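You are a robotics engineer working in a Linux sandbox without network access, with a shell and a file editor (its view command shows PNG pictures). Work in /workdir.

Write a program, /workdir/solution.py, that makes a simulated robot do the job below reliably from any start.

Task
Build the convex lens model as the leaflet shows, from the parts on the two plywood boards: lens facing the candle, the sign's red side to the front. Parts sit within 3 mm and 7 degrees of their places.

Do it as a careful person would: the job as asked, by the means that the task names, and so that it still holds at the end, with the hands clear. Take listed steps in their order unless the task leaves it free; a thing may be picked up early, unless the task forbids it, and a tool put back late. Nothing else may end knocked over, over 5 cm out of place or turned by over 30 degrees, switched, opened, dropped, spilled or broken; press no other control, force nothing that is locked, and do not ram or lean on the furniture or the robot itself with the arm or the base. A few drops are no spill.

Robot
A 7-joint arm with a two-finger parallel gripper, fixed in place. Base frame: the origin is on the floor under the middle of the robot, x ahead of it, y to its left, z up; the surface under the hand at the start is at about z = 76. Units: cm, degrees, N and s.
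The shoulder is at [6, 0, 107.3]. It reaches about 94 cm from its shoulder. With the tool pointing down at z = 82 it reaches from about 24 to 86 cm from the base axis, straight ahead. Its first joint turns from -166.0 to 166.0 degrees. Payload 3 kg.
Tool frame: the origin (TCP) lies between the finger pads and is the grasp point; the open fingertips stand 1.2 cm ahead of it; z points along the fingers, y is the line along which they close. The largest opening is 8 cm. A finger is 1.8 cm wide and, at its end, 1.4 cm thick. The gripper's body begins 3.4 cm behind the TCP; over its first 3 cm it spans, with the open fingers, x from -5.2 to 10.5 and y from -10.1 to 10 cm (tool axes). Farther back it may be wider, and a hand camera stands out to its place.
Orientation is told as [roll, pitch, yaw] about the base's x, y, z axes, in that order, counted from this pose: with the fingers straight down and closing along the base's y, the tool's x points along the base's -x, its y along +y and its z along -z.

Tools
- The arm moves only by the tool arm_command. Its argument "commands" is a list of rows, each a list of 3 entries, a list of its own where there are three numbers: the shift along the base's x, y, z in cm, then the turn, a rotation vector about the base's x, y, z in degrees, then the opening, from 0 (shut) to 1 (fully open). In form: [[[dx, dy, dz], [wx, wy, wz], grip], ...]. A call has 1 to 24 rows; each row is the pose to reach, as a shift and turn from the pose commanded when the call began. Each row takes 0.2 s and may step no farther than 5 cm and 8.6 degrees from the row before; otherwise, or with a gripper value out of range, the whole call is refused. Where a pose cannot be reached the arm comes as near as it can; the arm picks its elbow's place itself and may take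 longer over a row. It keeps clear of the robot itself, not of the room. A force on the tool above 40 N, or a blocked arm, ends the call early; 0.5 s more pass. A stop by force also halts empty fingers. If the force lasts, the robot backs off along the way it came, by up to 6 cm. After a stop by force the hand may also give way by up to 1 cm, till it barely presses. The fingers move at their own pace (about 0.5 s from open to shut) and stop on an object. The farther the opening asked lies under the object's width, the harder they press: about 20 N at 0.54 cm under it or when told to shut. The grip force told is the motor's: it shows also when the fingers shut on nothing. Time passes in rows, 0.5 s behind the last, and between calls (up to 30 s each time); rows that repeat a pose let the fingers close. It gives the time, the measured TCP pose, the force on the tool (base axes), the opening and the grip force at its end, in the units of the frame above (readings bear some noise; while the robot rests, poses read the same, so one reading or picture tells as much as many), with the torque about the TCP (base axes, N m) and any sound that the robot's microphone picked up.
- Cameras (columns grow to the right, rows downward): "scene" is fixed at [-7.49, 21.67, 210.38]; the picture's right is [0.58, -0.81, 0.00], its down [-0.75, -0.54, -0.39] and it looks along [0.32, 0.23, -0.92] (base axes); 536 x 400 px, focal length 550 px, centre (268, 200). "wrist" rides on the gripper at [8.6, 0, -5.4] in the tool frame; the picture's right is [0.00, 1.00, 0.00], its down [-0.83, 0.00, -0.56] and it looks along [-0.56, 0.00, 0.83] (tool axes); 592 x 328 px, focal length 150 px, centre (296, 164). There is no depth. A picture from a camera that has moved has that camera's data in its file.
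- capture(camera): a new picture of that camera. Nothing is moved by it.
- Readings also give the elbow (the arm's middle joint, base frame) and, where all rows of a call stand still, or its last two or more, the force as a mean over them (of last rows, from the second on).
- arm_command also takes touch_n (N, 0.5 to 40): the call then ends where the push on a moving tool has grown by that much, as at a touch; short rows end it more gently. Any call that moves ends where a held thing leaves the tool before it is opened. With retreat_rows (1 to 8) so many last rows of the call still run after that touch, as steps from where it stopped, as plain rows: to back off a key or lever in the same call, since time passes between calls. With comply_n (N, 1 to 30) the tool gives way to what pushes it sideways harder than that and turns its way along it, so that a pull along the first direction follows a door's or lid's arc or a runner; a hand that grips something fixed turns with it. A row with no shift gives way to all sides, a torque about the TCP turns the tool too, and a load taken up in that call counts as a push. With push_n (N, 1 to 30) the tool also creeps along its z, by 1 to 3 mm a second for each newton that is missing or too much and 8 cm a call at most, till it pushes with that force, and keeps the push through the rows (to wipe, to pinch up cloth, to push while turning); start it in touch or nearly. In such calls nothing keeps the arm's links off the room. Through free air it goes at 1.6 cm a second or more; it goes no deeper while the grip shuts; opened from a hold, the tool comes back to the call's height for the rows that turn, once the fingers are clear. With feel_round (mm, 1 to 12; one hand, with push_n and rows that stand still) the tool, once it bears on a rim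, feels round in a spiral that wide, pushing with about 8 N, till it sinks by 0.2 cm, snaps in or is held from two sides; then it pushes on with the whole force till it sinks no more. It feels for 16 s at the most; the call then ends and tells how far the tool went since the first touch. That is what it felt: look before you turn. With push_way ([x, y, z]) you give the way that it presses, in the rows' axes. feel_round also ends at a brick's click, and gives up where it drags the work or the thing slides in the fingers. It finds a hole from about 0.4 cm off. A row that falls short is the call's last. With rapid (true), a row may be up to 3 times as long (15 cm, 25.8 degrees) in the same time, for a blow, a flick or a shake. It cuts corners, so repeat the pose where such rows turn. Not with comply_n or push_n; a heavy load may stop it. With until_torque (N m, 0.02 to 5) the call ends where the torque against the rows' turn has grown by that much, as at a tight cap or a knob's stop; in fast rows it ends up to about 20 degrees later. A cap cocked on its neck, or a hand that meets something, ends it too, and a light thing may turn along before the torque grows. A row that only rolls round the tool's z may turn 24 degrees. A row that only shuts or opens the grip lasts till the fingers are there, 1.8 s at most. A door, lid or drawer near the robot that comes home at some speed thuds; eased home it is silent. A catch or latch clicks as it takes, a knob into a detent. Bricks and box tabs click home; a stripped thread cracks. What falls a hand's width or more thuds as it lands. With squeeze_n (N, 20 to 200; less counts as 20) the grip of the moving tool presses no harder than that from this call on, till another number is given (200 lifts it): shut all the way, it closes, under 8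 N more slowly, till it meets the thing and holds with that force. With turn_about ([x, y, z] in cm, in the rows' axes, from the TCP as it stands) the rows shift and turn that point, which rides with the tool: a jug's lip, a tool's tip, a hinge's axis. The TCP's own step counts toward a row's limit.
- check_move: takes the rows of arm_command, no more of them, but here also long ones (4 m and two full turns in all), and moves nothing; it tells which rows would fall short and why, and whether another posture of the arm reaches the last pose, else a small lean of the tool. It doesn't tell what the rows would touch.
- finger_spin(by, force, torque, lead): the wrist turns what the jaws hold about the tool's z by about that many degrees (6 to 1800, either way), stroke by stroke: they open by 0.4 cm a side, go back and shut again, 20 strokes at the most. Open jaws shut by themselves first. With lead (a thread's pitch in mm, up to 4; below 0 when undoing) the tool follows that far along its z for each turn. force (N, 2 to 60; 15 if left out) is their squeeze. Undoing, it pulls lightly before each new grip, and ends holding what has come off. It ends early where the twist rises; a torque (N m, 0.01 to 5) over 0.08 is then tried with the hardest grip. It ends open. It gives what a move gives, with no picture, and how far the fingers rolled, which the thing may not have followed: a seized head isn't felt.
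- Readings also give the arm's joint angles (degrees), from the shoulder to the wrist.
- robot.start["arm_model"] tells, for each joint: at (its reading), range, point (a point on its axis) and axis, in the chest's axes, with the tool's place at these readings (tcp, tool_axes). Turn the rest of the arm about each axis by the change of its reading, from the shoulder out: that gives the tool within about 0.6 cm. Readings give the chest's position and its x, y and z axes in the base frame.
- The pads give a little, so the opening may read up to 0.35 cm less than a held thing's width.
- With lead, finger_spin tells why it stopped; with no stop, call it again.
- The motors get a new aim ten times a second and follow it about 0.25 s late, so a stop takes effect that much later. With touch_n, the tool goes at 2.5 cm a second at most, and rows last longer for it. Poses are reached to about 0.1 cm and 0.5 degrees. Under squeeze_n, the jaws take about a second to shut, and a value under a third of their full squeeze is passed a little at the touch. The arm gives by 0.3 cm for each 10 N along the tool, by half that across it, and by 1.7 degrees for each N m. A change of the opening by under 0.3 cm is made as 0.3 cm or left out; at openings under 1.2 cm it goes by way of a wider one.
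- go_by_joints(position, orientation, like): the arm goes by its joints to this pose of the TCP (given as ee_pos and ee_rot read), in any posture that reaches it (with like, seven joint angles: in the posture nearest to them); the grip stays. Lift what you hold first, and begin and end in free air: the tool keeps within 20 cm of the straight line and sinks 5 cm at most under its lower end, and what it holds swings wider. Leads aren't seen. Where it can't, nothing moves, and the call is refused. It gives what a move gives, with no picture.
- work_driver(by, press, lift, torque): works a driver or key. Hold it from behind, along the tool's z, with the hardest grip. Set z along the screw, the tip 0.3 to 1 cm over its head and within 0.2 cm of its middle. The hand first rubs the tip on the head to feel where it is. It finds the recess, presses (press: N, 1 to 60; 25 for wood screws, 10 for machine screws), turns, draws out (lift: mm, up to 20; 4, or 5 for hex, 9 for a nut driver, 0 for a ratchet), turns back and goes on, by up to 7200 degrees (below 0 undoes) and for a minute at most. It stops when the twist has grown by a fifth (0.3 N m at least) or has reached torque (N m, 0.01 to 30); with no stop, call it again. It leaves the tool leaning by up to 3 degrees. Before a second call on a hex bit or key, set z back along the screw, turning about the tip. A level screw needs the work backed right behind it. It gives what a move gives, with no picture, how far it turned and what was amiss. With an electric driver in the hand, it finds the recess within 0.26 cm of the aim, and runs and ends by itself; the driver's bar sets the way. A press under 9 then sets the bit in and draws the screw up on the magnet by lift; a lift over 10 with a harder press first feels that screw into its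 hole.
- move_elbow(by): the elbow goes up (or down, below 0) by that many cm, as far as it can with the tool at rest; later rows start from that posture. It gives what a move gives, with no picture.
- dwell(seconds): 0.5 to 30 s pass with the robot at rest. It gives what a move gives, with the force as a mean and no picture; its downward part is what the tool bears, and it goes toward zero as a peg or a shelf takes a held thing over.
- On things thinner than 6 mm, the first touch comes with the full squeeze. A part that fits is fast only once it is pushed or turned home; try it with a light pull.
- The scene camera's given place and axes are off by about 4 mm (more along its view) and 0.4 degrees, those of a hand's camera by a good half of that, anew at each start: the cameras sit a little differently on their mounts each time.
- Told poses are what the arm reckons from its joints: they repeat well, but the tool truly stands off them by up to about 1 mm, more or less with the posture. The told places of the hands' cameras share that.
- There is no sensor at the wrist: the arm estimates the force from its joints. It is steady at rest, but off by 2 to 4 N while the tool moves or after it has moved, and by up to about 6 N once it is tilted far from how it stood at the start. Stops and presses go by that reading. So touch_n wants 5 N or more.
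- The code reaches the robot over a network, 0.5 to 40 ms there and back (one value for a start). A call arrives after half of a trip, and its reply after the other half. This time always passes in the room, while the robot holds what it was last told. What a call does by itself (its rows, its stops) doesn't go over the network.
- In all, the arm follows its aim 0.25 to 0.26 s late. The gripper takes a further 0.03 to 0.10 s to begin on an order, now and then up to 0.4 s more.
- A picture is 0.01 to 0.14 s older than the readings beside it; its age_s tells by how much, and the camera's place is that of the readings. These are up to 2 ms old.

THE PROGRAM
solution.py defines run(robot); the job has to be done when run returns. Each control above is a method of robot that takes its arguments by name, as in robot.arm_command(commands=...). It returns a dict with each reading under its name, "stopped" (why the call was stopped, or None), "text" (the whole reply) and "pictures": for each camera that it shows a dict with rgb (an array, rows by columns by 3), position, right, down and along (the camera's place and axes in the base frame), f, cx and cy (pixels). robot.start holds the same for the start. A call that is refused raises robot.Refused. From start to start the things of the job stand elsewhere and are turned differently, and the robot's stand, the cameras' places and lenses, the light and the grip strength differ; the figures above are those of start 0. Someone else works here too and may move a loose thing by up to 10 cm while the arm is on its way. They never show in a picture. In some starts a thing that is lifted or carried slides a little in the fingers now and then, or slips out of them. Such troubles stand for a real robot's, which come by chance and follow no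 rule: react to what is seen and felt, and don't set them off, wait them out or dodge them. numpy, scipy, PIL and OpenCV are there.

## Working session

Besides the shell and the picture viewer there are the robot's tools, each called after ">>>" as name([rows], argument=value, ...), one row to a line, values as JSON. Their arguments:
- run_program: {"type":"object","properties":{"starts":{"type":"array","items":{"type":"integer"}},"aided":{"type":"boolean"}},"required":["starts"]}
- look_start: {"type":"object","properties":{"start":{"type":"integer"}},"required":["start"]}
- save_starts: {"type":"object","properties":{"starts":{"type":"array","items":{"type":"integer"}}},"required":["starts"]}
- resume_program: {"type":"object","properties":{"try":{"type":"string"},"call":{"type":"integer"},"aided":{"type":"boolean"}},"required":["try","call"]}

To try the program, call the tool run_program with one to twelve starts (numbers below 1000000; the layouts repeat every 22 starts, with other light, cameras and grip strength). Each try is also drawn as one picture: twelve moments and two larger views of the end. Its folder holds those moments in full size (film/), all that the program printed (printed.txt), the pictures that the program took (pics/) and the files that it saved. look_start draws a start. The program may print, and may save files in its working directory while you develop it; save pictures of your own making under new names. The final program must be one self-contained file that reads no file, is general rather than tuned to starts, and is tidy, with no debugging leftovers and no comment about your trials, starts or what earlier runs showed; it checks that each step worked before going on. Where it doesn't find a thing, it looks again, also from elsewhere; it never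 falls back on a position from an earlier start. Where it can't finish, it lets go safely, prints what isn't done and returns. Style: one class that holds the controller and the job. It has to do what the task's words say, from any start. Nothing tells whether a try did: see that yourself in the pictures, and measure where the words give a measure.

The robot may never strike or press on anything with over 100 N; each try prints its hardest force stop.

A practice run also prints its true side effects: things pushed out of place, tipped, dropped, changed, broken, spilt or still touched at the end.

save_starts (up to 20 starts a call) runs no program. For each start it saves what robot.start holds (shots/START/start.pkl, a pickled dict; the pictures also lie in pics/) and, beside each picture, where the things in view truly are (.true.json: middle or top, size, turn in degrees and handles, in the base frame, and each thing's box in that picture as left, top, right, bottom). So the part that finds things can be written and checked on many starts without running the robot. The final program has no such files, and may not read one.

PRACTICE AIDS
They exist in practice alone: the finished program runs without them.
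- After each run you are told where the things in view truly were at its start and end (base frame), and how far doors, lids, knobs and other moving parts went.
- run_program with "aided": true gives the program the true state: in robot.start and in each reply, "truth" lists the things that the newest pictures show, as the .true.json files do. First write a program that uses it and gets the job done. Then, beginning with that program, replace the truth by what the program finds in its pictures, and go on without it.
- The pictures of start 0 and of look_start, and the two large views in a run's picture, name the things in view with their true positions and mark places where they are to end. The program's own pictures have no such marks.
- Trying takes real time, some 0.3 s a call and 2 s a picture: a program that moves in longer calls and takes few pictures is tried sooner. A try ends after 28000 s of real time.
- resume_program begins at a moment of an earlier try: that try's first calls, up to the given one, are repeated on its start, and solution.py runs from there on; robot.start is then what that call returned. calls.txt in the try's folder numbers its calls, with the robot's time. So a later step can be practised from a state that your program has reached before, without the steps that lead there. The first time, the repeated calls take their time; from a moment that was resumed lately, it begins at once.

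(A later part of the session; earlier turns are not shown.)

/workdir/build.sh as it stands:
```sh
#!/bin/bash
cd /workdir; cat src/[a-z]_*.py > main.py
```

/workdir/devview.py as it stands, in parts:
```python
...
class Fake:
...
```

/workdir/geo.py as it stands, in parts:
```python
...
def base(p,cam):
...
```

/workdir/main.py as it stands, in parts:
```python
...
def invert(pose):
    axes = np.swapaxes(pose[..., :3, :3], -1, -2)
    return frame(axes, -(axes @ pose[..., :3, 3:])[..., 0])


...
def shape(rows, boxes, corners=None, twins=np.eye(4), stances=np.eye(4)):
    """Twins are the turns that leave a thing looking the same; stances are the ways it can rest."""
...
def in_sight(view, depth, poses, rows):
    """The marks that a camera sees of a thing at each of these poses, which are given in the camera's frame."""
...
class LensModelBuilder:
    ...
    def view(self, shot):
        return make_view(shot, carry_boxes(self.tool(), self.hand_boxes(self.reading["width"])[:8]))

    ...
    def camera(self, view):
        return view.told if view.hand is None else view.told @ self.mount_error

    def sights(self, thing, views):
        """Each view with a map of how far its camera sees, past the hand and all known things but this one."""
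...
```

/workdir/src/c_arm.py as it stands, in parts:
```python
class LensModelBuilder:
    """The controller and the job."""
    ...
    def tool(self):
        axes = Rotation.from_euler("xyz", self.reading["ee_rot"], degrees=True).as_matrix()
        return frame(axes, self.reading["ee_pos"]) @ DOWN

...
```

```bash
cd /workdir; cat src/e_find.py src/f_survey.py
```

```text
    # ------------------------------------------------------------------ finding things in pictures

    def camera(self, view):
        return view.told if view.hand is None else view.told @ self.mount_error

    def sights(self, thing, views):
        """Each view with a map of how far its camera sees, past the hand and all known things but this one."""
        others, pairs = self.obstacles([thing])[1:], []
        if self.held and self.held is not thing:
            others = np.concatenate([others, carry_boxes(self.tool() @ self.in_hand, self.held.shape.boxes)])
        for view in views:
            boxes = others if view.hand is None else np.concatenate([others, view.hand])
            pairs.append((view, depth_map(view, carry_boxes(invert(self.camera(view)), boxes))))
        return pairs

    def score(self, rows, poses, sights, slack):
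        """The pictures' evidence for each pose, and the most that they could give."""
        return np.hstack([sum(evidence(view, depth, invert(self.camera(view)) @ poses[first:first + 4000], rows, slack)
                              for view, depth in sights) for first in range(0, len(poses), 4000)])

    def fit(self, rows, pose, sights, play, axes=np.eye(3), reach=.4, calibrate=False):
        """Brings a thing's edges onto those in the pictures. Play: how far it may shift and turn, along these axes."""
        anchor = pose
        axes = np.kron(np.eye(2), axes)
        stiffness = np.zeros((12, 12))
        stiffness[:6, :6] = axes @ np.diag(np.power(play, -2.0)) @ axes.T
        stiffness[6:, 6:] = np.diag(np.power(MOUNT_PLAY if calibrate else np.full(6, 1e-5), -2.0))
        for factor in (1, 1, .6, .35, .2, .1, .05, 0):
            strayed = np.concatenate([pose[:3, 3] - anchor[:3, 3], turn_between(anchor, pose),
                                      self.mount_error[:3, 3], turn_between(np.eye(4), self.mount_error)])
            strayed[6:] *= calibrate
            matrix, vector = stiffness.copy(), -stiffness @ strayed
            for view, depth in sights:
                camera = self.camera(view)
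                local = invert(camera) @ pose
                offsets, pulls, weights = edge_errors(view, depth, local, rows, reach * factor)
                twists = pulls[:, 3:] - np.radians(np.cross(local[:3, 3], pulls[:, :3]))
                slopes = np.hstack([pulls[:, :3] @ camera[:3, :3].T, twists @ camera[:3, :3].T, -pulls])
                matrix += EDGE_TRUST * (slopes.T * weights) @ slopes
                vector += EDGE_TRUST * (slopes.T * weights) @ offsets
            step = np.linalg.solve(matrix, vector)
            pose = frame((turn(step[3:6]) @ pose)[:3, :3], pose[:3, 3] + step[:3])
            if calibrate:
                self.mount_error = self.mount_error @ shift(step[6:9]) @ turn(step[9:])
        return pose

    def floor(self, points):
        """The height of the table, board or base under each point."""
        heights = np.full(points.shape[:-1], self.table)
        for name in SUPPORTS:
            support = self.things[name]
            if support.pose is not None:
                local = (points - support.pose[:3, 3]) @ support.pose[:3, :2]
                heights[(np.abs(local) < support.shape.boxes[0, 3, :2]).all(-1)] = support.pose[2, 3]
        return heights

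    def rest(self, thing, poses):
        """The poses, raised or lowered till the thing's lowest part is on what lies under it."""
        corners = carry(poses, thing.shape.corners)
        lowest = corners[..., 2].min(-1)
        low = (corners[..., 2] < lowest[..., None] + .1)[..., None]
        floor = self.floor((corners * low).sum(-2) / low.sum(-2)) if thing.name in PARTS else self.table
        return shift(0, 0, floor - lowest) @ poses

    def overlap(self, thing, poses):
        """How deep the thing would stand in other things at each pose."""
        return -box_gaps(carry_boxes(poses, thing.shape.boxes[:1]), self.obstacles([thing])[1:], 0.0).min(-1)

    @staticmethod
    def distinct(shape, poses, scores, count, least=.55):
        """Which of the best poses differ from all better ones."""
        order = np.argsort(-scores)[:4000]
        arrows = shape.twins[:, :3, :3] @ (.55, 0, .83)
        axes = poses[order, :3, :3]
        spread = axes @ (arrows.T @ arrows / len(arrows)) @ axes.transpose(0, 2, 1)
        traits = np.hstack([poses[order, :3, 3] / shape.size ** .6, axes @ arrows.mean(0), 2 * spread.reshape(-1, 9)])
        kept = []
        while len(order) and len(kept) < count:
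            kept.append(order[0])
            apart = np.linalg.norm(traits - traits[0], axis=1) > least
            order, traits = order[apart], traits[apart]
        return np.array(kept)

    def climb(self, thing, rows, poses, leaning, sights, spreads):
        """Lets each pose climb to a better one near it."""
        for spread in spreads:
            steps = spread * self.random.normal(size=(len(poses), 24, 5))
            steps[:, 0] = 0
            steps[~leaning, :, 2:4] = 0
            axes = turn(steps[..., 2:] * 90 / thing.shape.size)[..., :3, :3] @ poses[:, None, :3, :3]
            tries = self.rest(thing, frame(axes, poses[:, None, :3, 3] + steps[..., :3] * (1, 1, 0)))
            scores = self.score(rows, tries.reshape(-1, 4, 4), sights, spread * .7)[0].reshape(len(poses), -1)
            scores -= 2 * np.maximum(self.overlap(thing, tries) - .3, 0)
            poses = tries[np.arange(len(poses)), scores.argmax(1)]
        return poses, scores.max(1)

    def thinned(self, rows, count):
        """Some of the marks of each kind, standing for them all."""
        kept = []
        for kind in np.unique(rows[:, KIND]):
            alike = self.random.permutation(rows[rows[:, KIND] == kind])
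            kept.append(alike[:int(count * SHARE[int(kind)])].copy())
            kept[-1][:, SIZE] *= len(alike) / len(kept[-1])
        return np.vstack(kept)

    def guesses(self, thing, sights, rows, middle, radius, step):
        """The best distinct poses from a grid round a place: flat ones, and ones that lean off an edge."""
        shape = thing.shape
        line = step * np.arange(-(radius // step), radius // step + 1)
        places = np.array([(x, y, 0) for x in line for y in line if np.hypot(x, y) < radius + step / 2]) + middle
        turns = chain(turn(Z, np.arange(0, 360, 15.)), shape.stances)
        turns = turns[self.distinct(shape, turns, np.zeros(len(turns)), len(turns), .3)]
        groups = [chain(shift(places), turns)]
        around = rims((shape.size / 2, 0))
        downhill = -self.floor(places[:, None] + around) @ around
        edge = np.linalg.norm(downhill, axis=1) > .1
        if thing.name in LOOSE and edge.any():
            leans = shift(places[edge])[:, None] @ turn(np.cross(Z, unit(downhill[edge]))[:, None], [22, 45, 68])
            groups.append(chain(leans, turns))
        for i, poses in enumerate(groups):
            poses = self.rest(thing, poses)
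            poses = poses[np.argsort(-self.score(self.thinned(rows, 20), poses, sights, .7 * step)[0])[:4000]]
            poses = poses[self.overlap(thing, poses) < step][:2000]
            groups[i] = poses[self.distinct(shape, poses, self.score(rows, poses, sights, .5 * step)[0], 30)] if len(poses) else poses
        return np.concatenate(groups), np.arange(sum(map(len, groups))) >= len(groups[0])

    def search(self, thing, sights, middle, radius):
        """The likeliest poses of a thing that rests within a radius of a place, best first, with their evidence."""
        shape, step = thing.shape, .42 * thing.shape.size ** .6
        rows = self.thinned(shape.marks, 70)
        poses, leaning = self.guesses(thing, sights, rows, middle, radius, step)
        if not len(poses):
            return []
        poses, scores = self.climb(thing, rows, poses, leaning, sights, step * np.array([.5, .3]))
        more, more_leaning = self.guesses(thing, sights, rows, poses[scores.argmax(), :3, 3], 1.1 * step, step / 2)
        poses, leaning = np.concatenate([poses, more]), np.concatenate([leaning, more_leaning])
        poses, scores = self.climb(thing, rows, poses, leaning, sights, step * np.array([.35, .25, .15, .1]))
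        found = []
        for group in (np.flatnonzero(~leaning), np.flatnonzero(leaning)):
            for i in group[self.distinct(shape, poses[group], scores[group], 5)] if len(group) else []:
                pose = self.fit(shape.marks, poses[i], sights, LEANING_PLAY if leaning[i] else RESTING_PLAY)
                if not leaning[i] or self.lean(shape, pose) > 10:
                    got, most = self.score(shape.marks, pose[None], sights, .03)[:, 0]
                    found.append(SimpleNamespace(pose=pose, got=got - .05 * most * leaning[i], most=most))
        if not found:
            return []
        order = self.distinct(shape, np.array([f.pose for f in found]), np.array([f.got for f in found]), 6)
        return [found[i] for i in order]

    @staticmethod
    def lean(shape, pose):
        """By how many degrees a pose is off the nearest way in which the thing can rest on the level."""
        return angle_between(chain(shape.stances, shape.twins)[:, 2, :3], pose[2, :3]).min()

    # ------------------------------------------------------------------ learning where everything is

    def agreement(self, thing, pose, sights):
        """From about -1 to 1: how well the pictures bear out a pose. Too little in view counts as no evidence."""
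        got, most = self.score(thing.shape.marks, pose[None], sights, .05)[:, 0]
        return got / max(most, .25)

    def locate(self, thing, views, middle, radius, least=SURE):
        """Searches pictures for a thing and notes its pose, if it is there. Gives the likeliest poses."""
        found = self.search(thing, self.sights(thing, views), middle, radius)
        if not found or found[0].got < least * max(found[0].most, .25):
            return []
        thing.pose = thing.last_seen = found[0].pose
        return found

    def find_base(self):
        here = self.tool()[:3, 3]
        pictures = self.robot.start["pictures"]
        for view in (self.view(pictures["wrist"]), make_view(pictures["scene"])):
            if self.locate(self.base, [view], here, 50, .45):
                return
        bearing = np.degrees(np.arctan2(here[1], here[0]))
        for aside in bearing + np.array([0, -40, 40, -80, 80]):
            place = turn(Z, aside)[:3, 0] * 55
            if self.locate(self.base, [self.look_down(place, aside)], place, 45, .45):
                return
        raise RuntimeError("the base wasn't found")

    def survey(self):
        """Finds the base, the boards and the leaflet from above, checks the hand camera, and finds the parts."""
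        self.find_base()
        middle = self.base.pose[:3, 3]
        facing = self.base.pose @ turn(Z, 0 if self.base.pose[:3, 1] @ (middle - self.shoulder) > 0 else 180)
        above = [self.look_down(place, heading(facing) + 90) for place in carry(facing, [(-18, -8, 0), (18, -8, 0)])]
        if not self.locate(self.base, above, middle, 8):
            raise RuntimeError("the base wasn't found again")
        for name in FIXTURES[1:]:
            views = list(above)
            for place in carry(facing, [(0, 0, 0), (-38, -5, 0), (38, -5, 0)]):
                if self.locate(self.things[name], views[-2:], middle, 52):
                    break
                views.append(self.look_down(place, heading(facing) + 90))
        for name, (board, place) in STORED.items():
            if self.things[board].pose is None:
                raise RuntimeError(f"the {board} wasn't found")
            self.things[name].slotted = True
            self.move_note(self.things[name], self.things[board].pose @ place)
        self.calibrate(facing, above)
        for name, parts in (("lens board", ["cup", "cap"]), ("screen board", ["first block", "second block"])):
            self.survey_board(self.things[name], [self.things[part] for part in parts])
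        self.headroom = 0.0

    @staticmethod
    def move_note(thing, pose):
        thing.pose = thing.last_seen = pose

    def calibrate(self, facing, above):
        """Learns how the hand camera truly sits on its mount, from views of the base from several sides."""
        views = list(above)
        for x, side in ((-5, (0, .6, 1)), (0, (-.7, 0, 1)), (5, (0, -.6, 1)), (0, (.7, 0, 1))):
            views.append(self.look_at(carry(facing, [(x, 0, 0)])[0], 19, facing[:3, :3] @ side))
        for reach in (.8, .4):
            self.base.pose = self.fit(self.base.shape.marks, self.base.pose, self.sights(self.base, views),
                                      (2, 2, 1, .1, .1, 5), reach=reach, calibrate=True)
        if self.agreement(self.base, self.base.pose, self.sights(self.base, views)) < SURE:
            raise RuntimeError("the views of the base don't agree")
        self.table = self.base.pose[2, 3] - 2 * self.base.shape.boxes[0, 3, 2]

    def survey_board(self, board, loose):
        middle = board.pose[:3, 3]
        views = [self.look_at(middle, 25, Z)]
        views.append(self.look_at(middle, 24, earlier=views))
        board.pose = self.fit(board.shape.marks, self.rest(board, board.pose), self.sights(board, views), RESTING_PLAY, reach=.8)
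        for name, (home, place) in STORED.items():
            if home == board.name:
                self.move_note(self.things[name], board.pose @ place)
        for thing in loose:
            thing.last_seen = board.pose
            if not self.locate(thing, views, middle, 21, .22):
                self.scout(thing)

    def scout(self, thing):
        """Looks for a part from afar: round where it was last seen, then over the boards and the base."""
        thing.pose, thing.slotted = None, False
        places = [thing.last_seen[:3, 3]] * 2 + [self.things[name].pose[:3, 3] for name in SUPPORTS]
        seen = []
        for place in places:
            place = np.append(place[:2], self.table + 2)
            seen.append(self.look_at(place, 25, None if seen else Z, seen))
            seen.append(self.look_at(place, 22, earlier=seen))
            if self.locate(thing, seen[-2:], place, 28, .22):
                return

    def find(self, thing):
        """Looks at a part from near by, until views from different sides leave no doubt about how it lies."""
        views = []
        for _ in range(10):
            if thing.pose is None:
                views = []
                self.scout(thing)
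                if thing.pose is None:
                    break
            middle = carry(thing.pose, thing.shape.corners).mean(0)
            views.append(self.look_at(middle, 9 + .6 * thing.shape.size, earlier=views, subject=thing))
            if thing.slotted and self.measure(thing, views, SLOTTED_PLAY):
                if len(views) > 1:
                    return
                continue
            found = self.locate(thing, views, middle, 2.5) if len(views) > 1 else []
            if not found or self.agreement(thing, thing.pose, self.sights(thing, views[-1:])) < SURE:
                views = views[-1:]
                thing.slotted = False
                if not self.locate(thing, views, middle, 12):
                    thing.pose = None
            elif len(found) == 1 or len(views) > 3 or found[0].got - found[1].got > .25 * found[0].got ** .5:
                return
        raise RuntimeError(f"the {thing.name} wasn't found")

    def measure(self, thing, views, play, reach=.35):
        """Corrects the pose of a thing that should be about where it is noted. Tells whether it is there."""
        sights = self.sights(thing, views)
        pose = self.fit(thing.shape.marks, thing.pose, sights, play, reach=reach)
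        if self.agreement(thing, pose, sights[-1:]) < LEAST_SEEN.get(thing.kind, SURE):
            return False
        if thing is self.base:
            for part in self.things.values():
                if part.place is not None:
                    part.pose = pose @ invert(thing.pose) @ part.pose
        self.move_note(thing, pose)
        return True
```

```bash
cd /workdir; cat src/g_handle.py; cat dev.py devtruth.py devview.py; cat solution.py; ls runs
```

```text
    # ------------------------------------------------------------------ choosing grips

    @staticmethod
    def width(thing, grips):
        """How wide a part is between the pads."""
        if thing.kind == "cup":
            return np.full(grips.shape[:-2], CUP_WIDTH)
        return np.ptp(grips[..., :3, 1] @ thing.shape.corners.T, axis=-1)

    def effort(self, thing, poses, grips):
        """What it costs to take or leave a part at these poses by these grips: infinite where there is no room."""
        size = (poses @ grips).shape[:-2]
        tools = (poses @ grips).reshape(-1, 4, 4)
        openings = np.broadcast_to(self.width(thing, grips) + SPARE_OPENING, size).ravel()
        slant = angle_between(tools[:, :3, 2], -Z)
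        costs = np.where((slant < 62) & (np.abs(tools[:, 2, 1]) < .45), slant / 90, np.inf)
        obstacles = self.obstacles([thing])
        for lift, back in ((0, 0), (SINKING[thing.kind] + 1.5, 0), (0, STANDOFF / 2), (0, STANDOFF)):
            left = np.flatnonzero(np.isfinite(costs))
            for some in np.array_split(left, len(left) // 5000 + 1):
                at = shift(0, 0, lift) @ tools[some] @ shift(0, 0, -back)
                gaps = self.clearance(at, openings[some], obstacles, .5)
                costs[some] += self.posture(at).strain / 4 + np.where(gaps > 0, .5 - gaps, np.inf)
        return costs.reshape(size)

    def efforts(self, thing, poses):
        """For each pose of a part and each of its grips: the least effort, and which twin of the pose gives it."""
        costs = self.effort(thing, (poses[:, None] @ thing.shape.twins)[:, :, None], GRIPS[thing.kind].poses)
        return costs.min(1) + GRIPS[thing.kind].costs, costs.argmin(1)

    def rough_grip(self, thing):
        """A grip that isn't square to the part, for getting it out of a tight place; None if there is none."""
        tools = chain(shift(thing.pose[:3, 3]), turn(Z, np.arange(0, 360, 6.)), turn(Y, np.arange(-45, 46, 5.)),
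                      turn(X, np.arange(-15, 16, 5.)), DOWN, shift([-.5, 0, .5], 0, [[-.7], [-1.2]]))
        grips = invert(thing.pose) @ tools
        askew = angle_between(grips[:, None, :3, 1], chain(thing.shape.twins, GRIPS[thing.kind].poses[::GRIPS[thing.kind].slants])[:, :3, 1]).min(1)
        grips, askew = grips[askew < 40], askew[askew < 40]
        costs = self.effort(thing, thing.pose, grips) + askew / 15
        return grips[costs.argmin()] if np.isfinite(costs.min()) else None

    def waystations(self, thing):
        """Poses in which a part can be set down clear of all else: upright, or lying as it does now."""
        places = np.concatenate([carry(self.things[name].pose, [(x, y, 0) for x, y in spots]) for name, spots in SPOTS.items()])
        stances = thing.shape.stances
        likeness = chain(stances, thing.shape.twins)[:, 2, :3] @ thing.pose[2, :3]
        turns = chain(turn(Z, np.arange(0, 360, 30.)), stances[sorted({0, 1, likeness.argmax() // len(thing.shape.twins)})])
        turns = turns[self.distinct(thing.shape, turns, np.zeros(len(turns)), len(turns), .2)]
        poses = self.rest(thing, chain(shift(places), turns))
        others = self.obstacles([thing] + [self.things[name] for name in SUPPORTS])[1:]
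        return poses[box_gaps(carry_boxes(poses, thing.shape.boxes), others, 2).min(-1) > 1.5]

    def plan(self, thing, goal):
        """The next grip on a part, and where to set it down first if no one grip can take it to its goal."""
        grips = GRIPS[thing.kind]
        if len(thing.shape.twins) > 4:
            up = thing.pose[2, :3]
            thing.pose = thing.pose @ turn(Z, np.degrees(np.arctan2(up[1], up[0])))
        (take, leave), (twins, _) = self.efforts(thing, np.stack([thing.pose, goal]))

        def grip(index):
            return thing.shape.twins[twins[index]] @ grips.poses[index]

        direct = take + leave
        if direct.min() < 4 or (thing.name not in LOOSE and np.isfinite(direct.min())):
            return grip(direct.argmin()), None
        if thing.name not in LOOSE:
            raise RuntimeError(f"there is no room to grip the {thing.name}")

        # A part may be set down a little askew, and tips onto its face as the fingers open.
        stations = self.waystations(thing)
        there, station_twins = self.efforts(thing, stations)
        skews = np.arange(-TIPPING[thing.kind], TIPPING[thing.kind] + 1)
        index = np.arange(len(take))[:, None]
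        beside = np.clip(index + skews, 0, len(take) - 1)
        arrivals = there[:, beside] + np.where((index + skews) // grips.slants == index // grips.slants,
                                               np.abs(skews) / (1 + skews.max()), np.inf)
        arrive = arrivals.min(-1)
        onward = (there + leave).min(1)
        onward = np.minimum(onward, REGRIP + (there + (arrive + onward[:, None]).min(0)).min(1))
        total = take + arrive + onward[:, None] + REGRIP
        if direct.min() < total.min():
            return grip(direct.argmin()), None
        if np.isinf(total.min()):
            rough = self.rough_grip(thing) if np.isfinite(onward.min()) else None
            if rough is None:
                raise RuntimeError(f"no grip takes the {thing.name} to its place")
            poses = (stations[:, None] @ thing.shape.twins)
            costs = self.effort(thing, poses, rough) + onward[:, None] + angle_between(poses[..., 2, :3], thing.pose[2, :3]) / 10
            return rough, poses.reshape(-1, 4, 4)[costs.argmin()]
        station, first = np.unravel_index(total.argmin(), total.shape)
        level = beside[first, arrivals[station, first].argmin()]
        tool = stations[station] @ thing.shape.twins[station_twins[station, level]] @ grips.poses[level]
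        return grip(first), self.rest(thing, tool @ invert(grip(first)))

    # ------------------------------------------------------------------ handling parts

    def creep(self, goal, step=.4, force=9):
        """Moves straight and slowly. Tells why it stopped early, if it did."""
        return self.command(self.line(self.aim, goal, step, 2), hold=2, touch_n=force)

    def pick(self, thing, grip):
        width = self.width(thing, grip)
        self.opening = width + SPARE_OPENING
        self.travel(thing.pose @ grip @ shift(0, 0, -STANDOFF))
        leaning = self.lean(thing.shape, thing.pose) > 8 or thing.slotted
        if not self.measure(thing, [self.look()], (.15, .15, .06) + ((1.5, 1.5, 1.5) if leaning else (.15, .15, 2))):
            raise RuntimeError(f"the {thing.name} isn't where it was")
        tool = thing.pose @ grip
        self.follow(self.line(self.aim, tool @ shift(0, 0, -STANDOFF)))
        if self.creep(tool):
            self.follow(self.line(self.aim, tool @ shift(0, 0, -STANDOFF)))
            raise RuntimeError(f"the fingers met something on their way to the {thing.name}")
        self.held, self.in_hand = thing, invert(self.tool()) @ thing.pose
        self.command(self.aim[None], hold=6, squeeze_n=SQUEEZE)
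        if abs(self.reading["width"] - width + .1) > min(.5, .2 + width / 4) or self.reading["width"] < .05:
            self.release()
            raise RuntimeError(f"the fingers didn't close on the {thing.name} as they should")
        self.opening, thing.slotted, thing.place = self.reading["width"], False, None
        if self.creep(shift(0, 0, SINKING[thing.kind] + 1.5) @ self.aim, .3, 15):
            raise RuntimeError(f"the {thing.name} didn't come up")

    def release(self):
        """Opens a little and draws the fingers back."""
        thing, self.held = self.held, None
        self.move_note(thing, self.tool() @ self.in_hand)
        self.opening = self.reading["width"] + SPARE_OPENING
        self.command(self.aim[None], hold=5)
        self.creep(self.aim @ shift(0, 0, -STANDOFF))

    def measure_held(self, view):
        """Corrects the pose of the held part in the hand."""
        thing, tool = self.held, self.tool()
        sights = self.sights(thing, [view])
        pose = self.fit(thing.shape.marks, tool @ self.in_hand, sights, HELD_PLAY, tool[:3, :3], .3)
        if self.agreement(thing, pose, sights) < LEAST_SEEN.get(thing.kind, SURE):
            raise RuntimeError(f"the {thing.name} isn't in the hand as it should be")
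        self.in_hand = invert(tool) @ pose

    def lower(self, tool):
        """Lowers the held part till it bears, and eases the load. Gives how far above the aimed-at pose it stays."""
        self.creep(shift(0, 0, -OVERSHOOT) @ tool, .1, 7)
        height = self.tool()[2, 3]
        self.command((shift(0, 0, height - self.aim[2, 3]) @ self.aim)[None], hold=1)
        return height - tool[2, 3]

    def set_down(self, thing, pose):
        self.travel(shift(0, 0, 1.5) @ pose @ invert(self.in_hand))
        self.measure_held(self.look())
        self.lower(self.rest(thing, self.tool() @ self.in_hand) @ invert(self.in_hand))
        self.release()

    def goal(self, thing):
        """Where a part goes, given how the parts that hold it have come to stand."""
        if thing.name in HOLDERS:
            holder = self.things[HOLDERS[thing.name][0]]
            places = [self.things[name].pose[:3, 3] - (self.base.pose @ PLACES[name])[:3, 3] for name in HOLDERS[thing.name]]
            return shift(np.mean(places, 0) * (1, 1, 0)) @ self.base.pose @ PLACES[thing.name]
        return self.base.pose @ PLACES[thing.name]

    def insert(self, thing):
        sinking = SINKING[thing.kind]
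        twin = thing.shape.twins[self.effort(thing, self.goal(thing) @ thing.shape.twins, invert(self.in_hand)).argmin()]

        def tool(height):
            return shift(0, 0, height) @ self.goal(thing) @ twin @ invert(self.in_hand)

        self.travel(tool(sinking + 1.5))
        for nudge in NUDGES:
            for height in (sinking + .5, sinking + .3):
                view = self.look()
                self.measure_held(view)
                if not self.measure(self.base, [view], BASE_PLAY):
                    raise RuntimeError("the base isn't where it was")
                if thing.name in ("lens", "candle"):
                    self.measure(self.things[HOLDERS[thing.name][0]], [view], MOUNTED_PLAY)
                aside = shift(self.base.pose[:3, :2] @ nudge)
                self.follow(self.line(self.aim, aside @ tool(height)))
            if self.lower(aside @ tool(0)) < .4 * sinking:
                self.release()
                return
            self.creep(shift(0, 0, .8) @ self.aim)
        raise RuntimeError(f"the {thing.name} doesn't go into its place")

    def install(self, thing):
        for _ in range(4):
            self.find(thing)
            grip, station = self.plan(thing, self.goal(thing))
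            self.pick(thing, grip)
            if station is not None:
                self.set_down(thing, station)
                continue
            self.insert(thing)
            thing.place = thing.name
            views = []
            for _ in range(2):
                views.append(self.look_at(thing.pose[:3, 3], 9 + .6 * thing.shape.size, earlier=views, subject=thing))
            self.measure(self.base, views, BASE_PLAY)
            self.measure(thing, views, MOUNTED_PLAY)
            return

    def build(self):
        self.survey()
        for name in PARTS:
            self.install(self.things[name])


def run(robot):
    LensModelBuilder(robot).build()
import sys,pickle,time,traceback; sys.path.insert(0,'/workdir')
from main import *
np.set_printoptions(precision=2,suppress=True,linewidth=200)
def pv(p): return f"{p[:3,3].round(2)} h{heading(p):.1f} t{angle_between(p[:3,2],Z):.1f}"
def dv(a,b,axes=None):
    A=np.eye(3) if axes is None else axes[:3,:3]
    return f"d{((b[:3,3]-a[:3,3])@A*10).round(1)}mm r{(turn_between(a,b)@A).round(1)}"
class Dev(LensModelBuilder):
    def __init__(s,robot):
        s.lines=[];s.shots=[];super().__init__(robot)
    def say(s,*a): s.lines.append(f"{s.reading['clock']:.0f} "+' '.join(map(str,a)))
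    def view(s,shot):
        v=super().view(shot); v.id=len(s.shots)
        s.shots.append(dict(shot=shot,reading={k:x for k,x in s.reading.items() if k not in('pictures','truth')},poses={n:t.pose for n,t in s.things.items()},held=s.held and s.held.name,in_hand=s.in_hand,mount=s.mount_error,table=s.table))
        return v
    def command(s,path,hold=0,**o):
        r=super().command(path,hold,**o)
        if r or 'sound' in s.reading['text']: s.say('   STOP',r,s.reading['force'],s.reading.get('sound'),'w',s.reading['width'])
        return r
    def locate(s,t,views,m,r,*a):
        f=super().locate(t,views,m,r,*a); s.say(' locate',t.name,[getattr(v,'id',-1) for v in views],r,pv(f[0].pose) if f else None,[f"{x.got:.2f}/{x.most:.2f}" for x in f[:2]]); return f
    def agreement(s,*a):
        s.ag=super().agreement(*a); return s.ag
    def measure(s,t,views,*a,**k):
        p=t.pose;r=super().measure(t,views,*a,**k); s.say(' measure',t.name,[v.id for v in views],r,f"{s.ag:.2f}",dv(p,t.pose,s.base.pose)); return r
    def measure_held(s,v):
        p=s.in_hand
        try: return super().measure_held(v)
        finally: s.say(' held',[v.id],f"{s.ag:.2f}",dv(p,s.in_hand),'y',s.in_hand[1,3].round(2),'w',s.reading['width'])
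    def plan(s,t,*a):
        g,st=super().plan(t,*a); s.say('PLAN',t.name,pv(t.pose),'tool tilt',angle_between((t.pose@g)[:3,2],-Z).round(),'grip',g[:3,3].round(1),'station',None if st is None else pv(st)); return g,st
    def pick(s,t,g):
        try: return super().pick(t,g)
        finally: s.say(' picked w',s.reading['width'],s.reading['grasp_force'])
    def lower(s,tool,*a):
        e=dv(tool,s.tool(),s.base.pose);f0=s.reading['force'];r=super().lower(tool,*a); s.say(' LOWER from',e,'->',dv(tool,s.tool(),s.base.pose),f"left {r:.2f}",'F',np.subtract(s.reading['force'],f0).round(1)); return r
    def calibrate(s,*a):
        super().calibrate(*a); s.say('calib',dv(np.eye(4),s.mount_error),pv(s.base.pose),f"{s.ag:.2f}")
def run(robot):
    b=Dev(robot)
    try: b.build()
    except Exception: b.lines.append(traceback.format_exc()[-700:]); print(b.lines[-1][-200:])
    for n in PARTS:
        t=b.things[n]
        if t.place is not None: b.say('END',n,(invert(b.base.pose)@t.pose)[:3,3]-PLACES[t.place][:3,3])
    open('log.txt','w').write('\n'.join(b.lines)+'\n'); pickle.dump(b.shots,open('shots.pkl','wb'))
from main import *
import json,pickle
def truth_of(start):
    seen={}
    for c in ('scene','wrist'):
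        for t in json.load(open(f'/workdir/shots/{start%22}/pics/000_{c}.true.json'))['things']: seen[(t['name'],tuple(t['centre']))]=t
    return list(seen.values())
def layout_of(things):
    b=[t for t in things if t['name']=='lens model base'][0]
    return int(np.argmin([np.linalg.norm(np.subtract([t for t in truth_of(s) if t['name']=='lens model base'][0]['centre'],b['centre'])) for s in range(22)]))
def rough(things):
    P={}
    for t in things:
        n=t['name'];p=shift(np.array(t['centre'],float))@turn(Z,t['yaw'])
        if n=='lens model base':P['base']=p@shift(0,0,.6)
        elif n=='slotted block':P['second block' if 'first block' in P else 'first block']=p
        elif n=='white screen board':P['screen']=p
        elif n=='red title sign':P['sign']=p;P['screen board']=p@invert(STORED['sign'][1])
        elif n=='slit paper cup':P['cup']=p@shift(0,0,-3.8)
        elif n=='round glass lens':P['lens']=p@turn(X,90);P['lens board']=p@turn(Z,90)@shift(4,4.3,-1.3)
        elif n=='green bottle cap':P['cap']=p
        elif n=='yellow candle':P['candle']=p
        elif n=='lens model leaflet':P['leaflet']=p@shift(0,-9.65,-12.5)
    return P
from devtruth import *
from geo import tile
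import time
np.set_printoptions(precision=2,suppress=True,linewidth=200)
class Fake:
    def __init__(s,start): s.start=start
def builder(s):
    P,log=pickle.load(open(f'/workdir/runs/010_start{s}/log.pkl','rb'))
    b=LensModelBuilder(Fake(log[0][1])); V=[]
    for n,r,c in log:
        b.reading=r
        v=make_view(c,None if n=='scene' else carry_boxes(b.tool(),b.hand_boxes(8)[:8])); v.name=n; v.rgb=c['rgb']; V.append(v)
    return b,P,V
def draw(b,view,rows,pose,depth=None,s=3,pad=10,size=None):
    if depth is None: depth=np.full((400,400),1e3)
    q=in_sight(view,depth,(invert(b.camera(view))@pose)[None],rows[rows[:,KIND]>WHITE]); uv=q.pixels
    if not len(uv): return np.zeros((10,10,3),np.uint8)
    a=np.clip(uv.min(0)-pad,0,None).astype(int);e=(uv.max(0)+pad).astype(int)
    if size: s=size/max(e-a)
    im=cv2.resize(view.rgb[a[1]:e[1],a[0]:e[0],::-1],None,fx=s,fy=s,interpolation=cv2.INTER_CUBIC)
    for u,v in (uv-a)*s: cv2.circle(im,(int(u),int(v)),1,(255,0,255),-1)
    return im
def err(p,q): return np.r_[(p[:3,3]-q[:3,3]),(heading(p)-heading(q)+180)%360-180]
ALL=(0,1,3,4,6,7,8,11,12,15,17,20)
def prepared(s,show=False):
    b,P,V=builder(s);T=b.things
    for n in FIXTURES: T[n].pose=P[n]
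    S=b.sights(T['base'],V[10:13]+V[2:4])
    for k in range(2): T['base'].pose=b.fit(T['base'].shape.marks,T['base'].pose,S,[2,2,.3,.1,.1,5],reach=.8,calibrate=True)
    if show: print(s,'mount',b.mount_error[:3,3],turn_between(np.eye(4),b.mount_error),'base',err(T['base'].pose,P['base']),b.score(T['base'].shape.marks,T['base'].pose[None],S[:3],.03).ravel())
    for n,vs in (('screen board',V[13:15]),('lens board',V[4:6])):
        T[n].pose=b.fit(T[n].shape.marks,P[n],b.sights(T[n],vs),RESTING_PLAY,reach=.8)
        if show: print('   ',n,err(T[n].pose,P[n]),end='')
    if show: print()
    for n,(h,p) in STORED.items(): T[n].pose=T[h].pose@p
    return b,P,V
def tilt(p): return angle_between(p[:3,2],Z)
def fs(f,k=2): return ' '.join(f"({x.got:.2f}/{x.most:.2f} t{tilt(x.pose):.0f})" for x in f[:k])
import sys; sys.path.insert(0,'/workdir')
from dev import run
002_start1
004_start1
005_start1
006_start2
007_start19
008_start19
009_start19
010_start0
010_start1
010_start11
010_start12
010_start15
010_start17
010_start20
010_start3
010_start4
010_start6
010_start7
010_start8
```

View /workdir/start0/pics/000_scene.png

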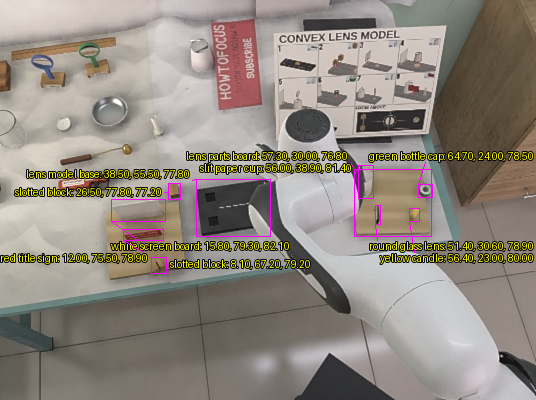

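```bash
cd /workdir; ./build.sh; python -c "import dev"
```

```text
(no output)
```

>>> run_program(starts=[5])

```text
start 5: the program ran to its end; ended at 161 s after 79 calls; force stops 0; side effects: lm foot1 is still touched; picture: runs/011_start5/film.png
truly, at the start (base frame, cm): lens model base middle [29.9, 62.5, 77.8], turned -48.0 degrees; slotted block middle [-6.2, 76.0, 79.2], turned -4.0 degrees; slotted block middle [6.1, 72.8, 79.2], turned -166.0 degrees; white screen board middle [6.5, 84.0, 82.1], turned -40.0 degrees; red title sign middle [3.0, 79.9, 78.9], turned -40.0 degrees; slit paper cup middle [56.5, 32.9, 81.4], turned -38.0 degrees; round glass lens middle [42.4, 30.8, 78.9], turned -140.0 degrees; green bottle cap middle [37.9, 32.2, 78.5], turned 5.0 degrees; yellow candle middle [47.6, 23.5, 80.0], turned 130.0 degrees; lens parts board middle [48.3, 30.5, 76.8], turned -50.0 degrees
truly, at the end (base frame, cm): lens model base middle [29.9, 62.5, 77.8], turned -48.0 degrees; slotted block middle [-6.2, 76.0, 79.2], turned -4.0 degrees; slotted block middle [22.5, 76.0, 80.7], turned 131.0 degrees; white screen board middle [6.5, 84.0, 82.1], turned -40.0 degrees; red title sign middle [3.0, 79.9, 78.9], turned -40.0 degrees; slit paper cup middle [56.5, 32.9, 81.4], turned -38.0 degrees; round glass lens middle [42.4, 30.8, 78.9], turned -140.0 degrees; green bottle cap middle [37.9, 32.2, 78.5], turned 5.0 degrees; yellow candle middle [47.6, 23.5, 80.0], turned 130.0 degrees; screen parts board middle [2.7, 79.5, 76.8], turned -40.0 degrees; candle middle [27.5, 96.9, 80.4], turned -25.0 degrees; lighter trigger middle [5.1, 99.3, 77.0], slid to -0.0 (shut 0.0, open 0.8); gas lighter middle [6.4,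 98.6, 77.0], turned -45.0 degrees; candle snuffer middle [11.6, 105.6, 77.4], turned -41.0 degrees; steel dish middle [24.0, 111.7, 77.1], turned -45.0 degrees; card sign middle [59.2, 93.4, 76.4], turned -45.0 degrees
truly, parts that move: lighter trigger slides from 0 (shut) to 8 (open) mm: -0 at the start, -0 to -0 on the way, -0 at the end
g)
    ~~~~~~~~~~~^^^^^^^
  File "/workdir/main.py", line 1252, in insert
    raise RuntimeError(f"the {thing.name} doesn't go into its place")
RuntimeError: the first block doesn't go into its place
```

```bash
cd /workdir; cat runs/011_start5/log.txt; cat runs/011_start5/calls.txt | tail -40
```

```text
0  locate base [0] 50 [29.53 62.74 78.31] h-48.2 t0.1 ['2.06/2.58', '1.25/2.58']
10  locate base [1, 2] 8 [29.77 62.48 78.3 ] h-47.8 t0.1 ['3.30/5.36', '1.83/5.36']
10  locate screen board [1, 2] 52 [ 2.37 79.31 77.57] h-40.1 t0.1 ['2.14/4.17', '1.39/4.09']
10  locate lens board [1, 2] 52 [48.22 30.28 77.63] h-50.4 t0.1 ['1.30/3.05', '0.52/3.15']
10  locate leaflet [1, 2] 52 [55.89 53.88 78.27] h-50.4 t0.0 ['1.36/3.72', '-0.24/3.64']
37 calib d[0.  0.7 1.7]mm r[-0.4 -0.1  0.3] [29.95 62.62 78.39] h-48.3 t0.1 0.78
47  locate cup [7, 8] 21 [56.52 32.91 77.64] h141.4 t0.0 ['0.95/1.32', '0.06/0.64']
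47  locate cap [7, 8] 21 [37.91 32.42 78.52] h-24.6 t0.0 ['0.89/1.36', '0.32/1.10']
70  locate first block [9, 10] 21 [ 6.12 72.85 79.2 ] h13.3 t0.0 ['1.63/3.14', '1.37/3.28']
70  locate second block [9, 10] 21 [-6.19 76.21 79.21] h-4.5 t0.0 ['1.37/3.28', '0.96/2.64']
86  locate first block [11] 12 [ 6.03 72.87 79.23] h14.4 t0.0 ['0.81/1.52', '0.60/1.09']
94  locate first block [11, 12] 2.5 [ 6.06 72.82 79.21] h13.9 t0.0 ['1.67/2.96', '1.28/2.33']
94 PLAN first block [ 6.06 72.82 79.21] h13.9 t0.0 tool tilt 0.0 grip [0.  0.  1.1] station None
101  measure first block [13] True 0.58 d[-0.6  0.6  0.2]mm r[-0.  -0.   0.6]
110  picked w 2.38 18.9
117  held [14] 0.58 d[ 0.4  1.  -0.4]mm r[0.  1.3 0. ] y 0.04 w 2.38
117  measure base [14] True 0.80 d[ 0.3 -0.8  0.5]mm r[-0. -0.  0.]
118  held [15] 0.64 d[ 1.2  0.3 -0.6]mm r[ 0.   0.7 -0. ] y 0.07 w 2.38
118  measure base [15] True 0.80 d[-0.2 -0.1  0. ]mm r[-0. -0. -0.]
122    STOP stopped in row 8: the force on the tool changed by as much as was asked; the commanded pose now lies on the row's line, as far along as the tool got [-0.7, -1.1, 2.6] None w 2.38
123  LOWER from d[-0.2 -0.1 12.2]mm r[-0.1  0.  -0.1] -> d[-0.3 -0.2  9.2]mm r[-0.1  0.  -0.1] left 0.92 F [-0.2 -0.1  0.7]
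124  held [16] 0.66 d[ 0.4  0.1 -0.5]mm r[-0.   0.3  0. ] y 0.09 w 2.38
124  measure base [16] True 0.76 d[ 0.1  0.  -0. ]mm r[-0.  0. -0.]
126  held [17] 0.63 d[ 0.5 -0.3  0.1]mm r[-0.   0.2  0. ] y 0.06 w 2.38
126  measure base [17] True 0.79 d[ 0.2 -0.1  0.1]mm r[-0.  0.  0.]
129    STOP stopped in row 7: the force on the tool changed by as much as was asked; the commanded pose now lies on the row's line, as far along as the tool got [-0.5, 0.2, 1.6] None w 2.38
130  LOWER from d[ 0.3 -0.3 12.1]mm r[ 0.1 -0.1  0.3] -> d[-0.1  0.4  9.5]mm r[ 0.1 -0.1  0.3] left 0.95 F [-0.5 -0.2  0.6]
131  held [18] 0.61 d[0.  0.3 0.1]mm r[-0.   0.1  0. ] y 0.09 w 2.38
131  measure base [18] True 0.79 d[-0.3 -0.2  0.1]mm r[ 0.  0. -0.]
133  held [19] 0.63 d[-0.1 -0.  -0.6]mm r[ 0.  -0.2  0. ] y 0.09 w 2.38
133  measure base [19] True 0.80 d[-0.1  0.1  0. ]mm r[-0. -0.  0.]
137    STOP stopped in row 8: the force on the tool changed by as much as was asked; the commanded pose now lies on the row's line, as far along as the tool got [-1.5, -1.1, 2.4] None w 2.38
138  LOWER from d[-0.1 -0.4 12.3]mm r[ 0.2 -0.1 -0.3] -> d[-0.4  0.3 10. ]mm r[ 0.2 -0.1 -0.3] left 1.00 F [-1.2 -0.7  0. ]
139  held [20] 0.65 d[0.1 0.1 0.2]mm r[-0.  0.  0.] y 0.1 w 2.38
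139  measure base [20] True 0.78 d[ 0.1  0.3 -0.1]mm r[-0. -0.  0.]
140  held [21] 0.66 d[ 0.  -0.1 -0.3]mm r[ 0.  -0.1  0. ] y 0.09 w 2.38
140  measure base [21] True 0.82 d[-0.  -0.2  0.1]mm r[-0. -0. -0.]
144    STOP stopped in row 7: the force on the tool changed by as much as was asked; the commanded pose now lies on the row's line, as far along as the tool got [-2.5, -0.7, 4.0] None w 2.38
145  LOWER from d[ 0.8  0.  12.2]mm r[-0.3  0.1  0.2] -> d[ 0.7  0.  10.4]mm r[-0.3  0.1  0.1] left 1.04 F [-0.4  0.3  0. ]
146  held [22] 0.63 d[ 0.1 -0.1  0.2]mm r[-0.  -0.3  0. ] y 0.08 w 2.38
146  measure base [22] True 0.79 d[ 0.   0.2 -0.1]mm r[-0. -0. -0.]
148  held [23] 0.63 d[0.2 0.1 0.1]mm r[0.  0.1 0. ] y 0.09 w 2.38
148  measure base [23] True 0.82 d[-0.2 -0.2  0.1]mm r[-0. -0.  0.]
151    STOP stopped in row 6: the force on the tool changed by as much as was asked; the commanded pose now lies on the row's line, as far along as the tool got [-1.5, -0.2, 2.8] None w 2.38
152  LOWER from d[ 0.4 -0.6 11.8]mm r[ 0.1 -0.3  0.1] -> d[ 0.4 -0.2 10. ]mm r[ 0.1 -0.3  0.1] left 1.00 F [-1.1  0.1  1.4]
153  held [24] 0.62 d[-0.3  0.1 -0.4]mm r[0.  0.2 0. ] y 0.1 w 2.38
153  measure base [24] True 0.80 d[ 0.1 -0.   0.1]mm r[-0. -0. -0.]
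155  held [25] 0.63 d[-0.1 -0.3 -0.1]mm r[0.  0.1 0. ] y 0.07 w 2.38
155  measure base [25] True 0.81 d[0.3 0.1 0.2]mm r[-0. -0.  0.]
159    STOP stopped in row 8: the force on the tool changed by as much as was asked; the commanded pose now lies on the row's line, as far along as the tool got [-1.1, -0.4, 3.5] None w 2.38
160  LOWER from d[-0.  -0.2 11.7]mm r[-0.1  0.4 -0.5] -> d[-0.3 -0.  10.2]mm r[ 0.   0.  -0.2] left 1.02 F [ 0.2  1.3 -1.6]
Traceback (most recent call last):
  File "/workdir/dev.py", line 41, in run
    try: b.build()
         ~~~~~~~^^
  File "/workdir/main.py", line 1274, in build
    self.install(self.things[name])
    ~~~~~~~~~~~~^^^^^^^^^^^^^^^^^^^
  File "/workdir/main.py", line 1262, in install
    self.insert(thing)
    ~~~~~~~~~~~^^^^^^^
  File "/workdir/main.py", line 1252, in insert
    raise RuntimeError(f"the {thing.name} doesn't go into its place")
RuntimeError: the first block doesn't go into its place

40 118.2 s capture
41 119.8 s arm_command
42 121.9 s arm_command
43 122.8 s arm_command
44 124.1 s arm_command
45 124.1 s capture
46 125.7 s arm_command
47 125.7 s capture
48 127.3 s arm_command
49 129.2 s arm_command
50 130.1 s arm_command
51 131.4 s arm_command
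52 131.4 s capture
53 133.0 s arm_command
54 133.0 s capture
55 134.6 s arm_command
56 136.7 s arm_command
57 137.6 s arm_command
58 138.8 s arm_command
59 138.8 s capture
60 140.5 s arm_command
61 140.5 s capture
62 142.1 s arm_command
63 144.1 s arm_command
64 145.0 s arm_command
65 146.3 s arm_command
66 146.3 s capture
67 147.9 s arm_command
68 147.9 s capture
69 149.5 s arm_command
70 151.2 s arm_command
71 152.1 s arm_command
72 153.4 s arm_command
73 153.4 s capture
74 155.0 s arm_command
75 155.0 s capture
76 156.6 s arm_command
77 158.7 s arm_command
78 159.6 s arm_command
79 160.9 s arm_command
```

View /workdir/runs/011_start5/film.png

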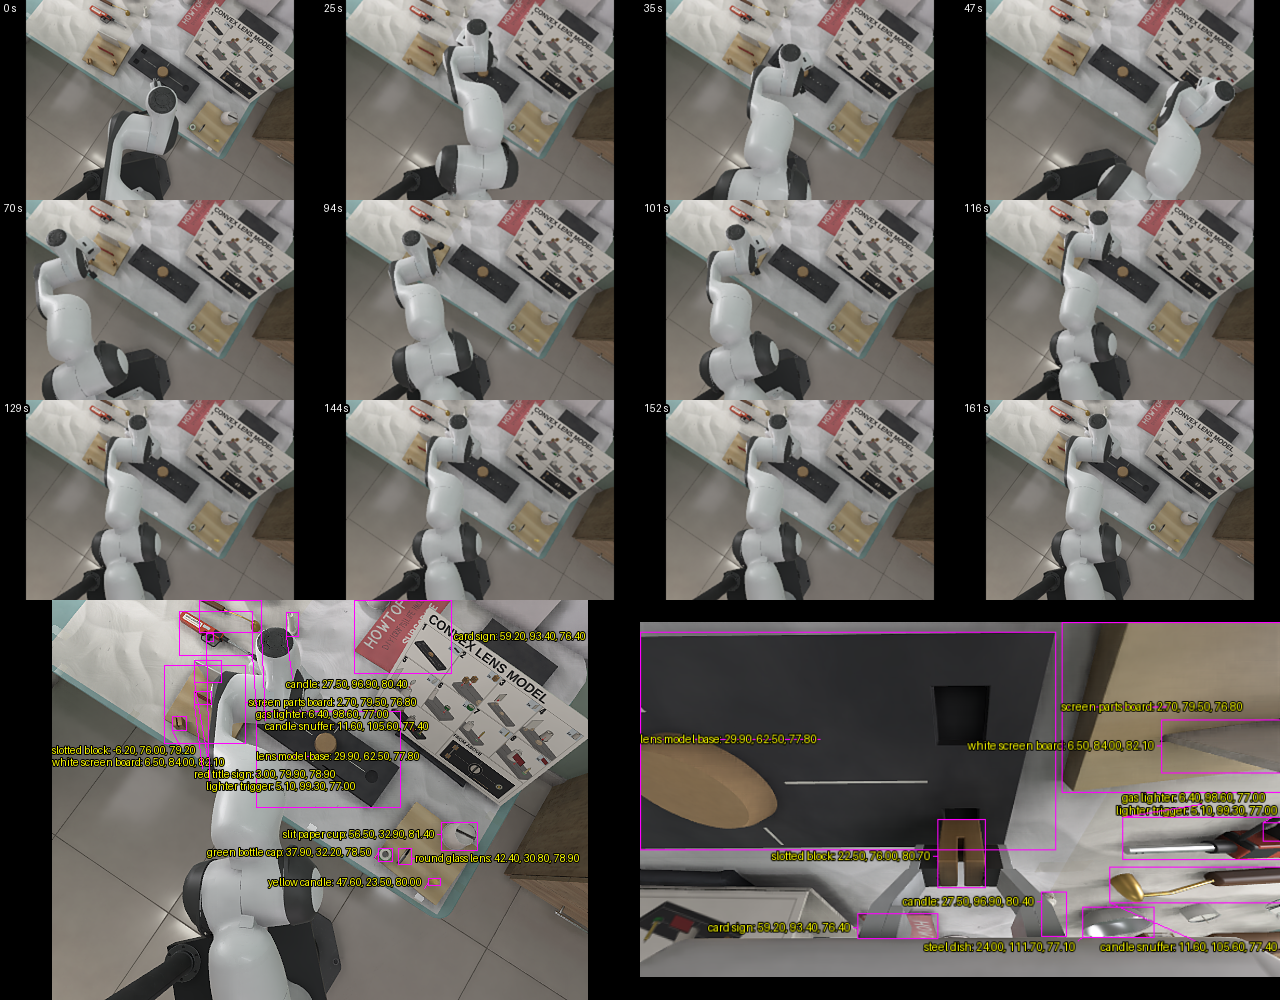

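```bash
cd /workdir; cat > replay.py <<'E'
from devview import *
import glob,sys
def load(run):
    d=sorted(glob.glob(f'/workdir/runs/{run}*'))[-1]
    S=pickle.load(open(d+'/shots.pkl','rb'))
    start=pickle.load(open('/workdir/shots/0/start.pkl','rb'))
    b=LensModelBuilder(Fake(start))
    return b,S
def at(b,S,i,j=None):
    """state as noted when shot j was taken; view of shot i"""
    s=S[i if j is None else j]
    for n,p in s['poses'].items(): b.things[n].pose=p
    b.held=s['held'] and b.things[s['held']]; b.in_hand=s['in_hand']; b.mount_error=s['mount']; b.table=s['table']; b.headroom=0
    b.reading=S[i]['reading']; b.aim=b.tool(); b.opening=b.reading['width']
    v=b.view(S[i]['shot']); v.rgb=S[i]['shot']['rgb']; return v
def overlay(b,v,items,box_,s=6):
    x0,y0,x1,y1=box_
    im=cv2.resize(v.rgb[y0:y1,x0:x1,::-1],None,fx=s,fy=s,interpolation=cv2.INTER_CUBIC)
    im=(255*(im/255.)**.6).astype(np.uint8)
    for (t,pose),col in zip(items,[(255,0,255),(0,255,255),(0,255,0),(255,255,0)]):
        depth=b.sights(t,[v])[0][1]; rows=t.shape.marks
        q=in_sight(v,depth,(invert(b.camera(v))@pose)[None],rows[rows[:,KIND]>WHITE])
        for u,w in (q.pixels-(x0,y0))*s: cv2.circle(im,(int(u),int(w)),1,col,-1)
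    return im
E
cat > r1.py <<'E'
from replay import *
b,S=load('011_start5')
v=at(b,S,17,18)
t=b.held
cv2.imwrite('v/a.png',overlay(b,v,[(t,b.tool()@b.in_hand),(b.base,b.base.pose)],(215,45,385,290),4))
print(b.in_hand, v.rgb.shape, v.focal,v.centre)
E
python r1.py
```

```text
[[-0.   -1.   -0.05  0.25]
 [-1.    0.    0.    0.06]
 [-0.    0.05 -1.    1.  ]
 [ 0.    0.    0.    1.  ]] (328, 592, 3) 150.4 [296. 164.]
```

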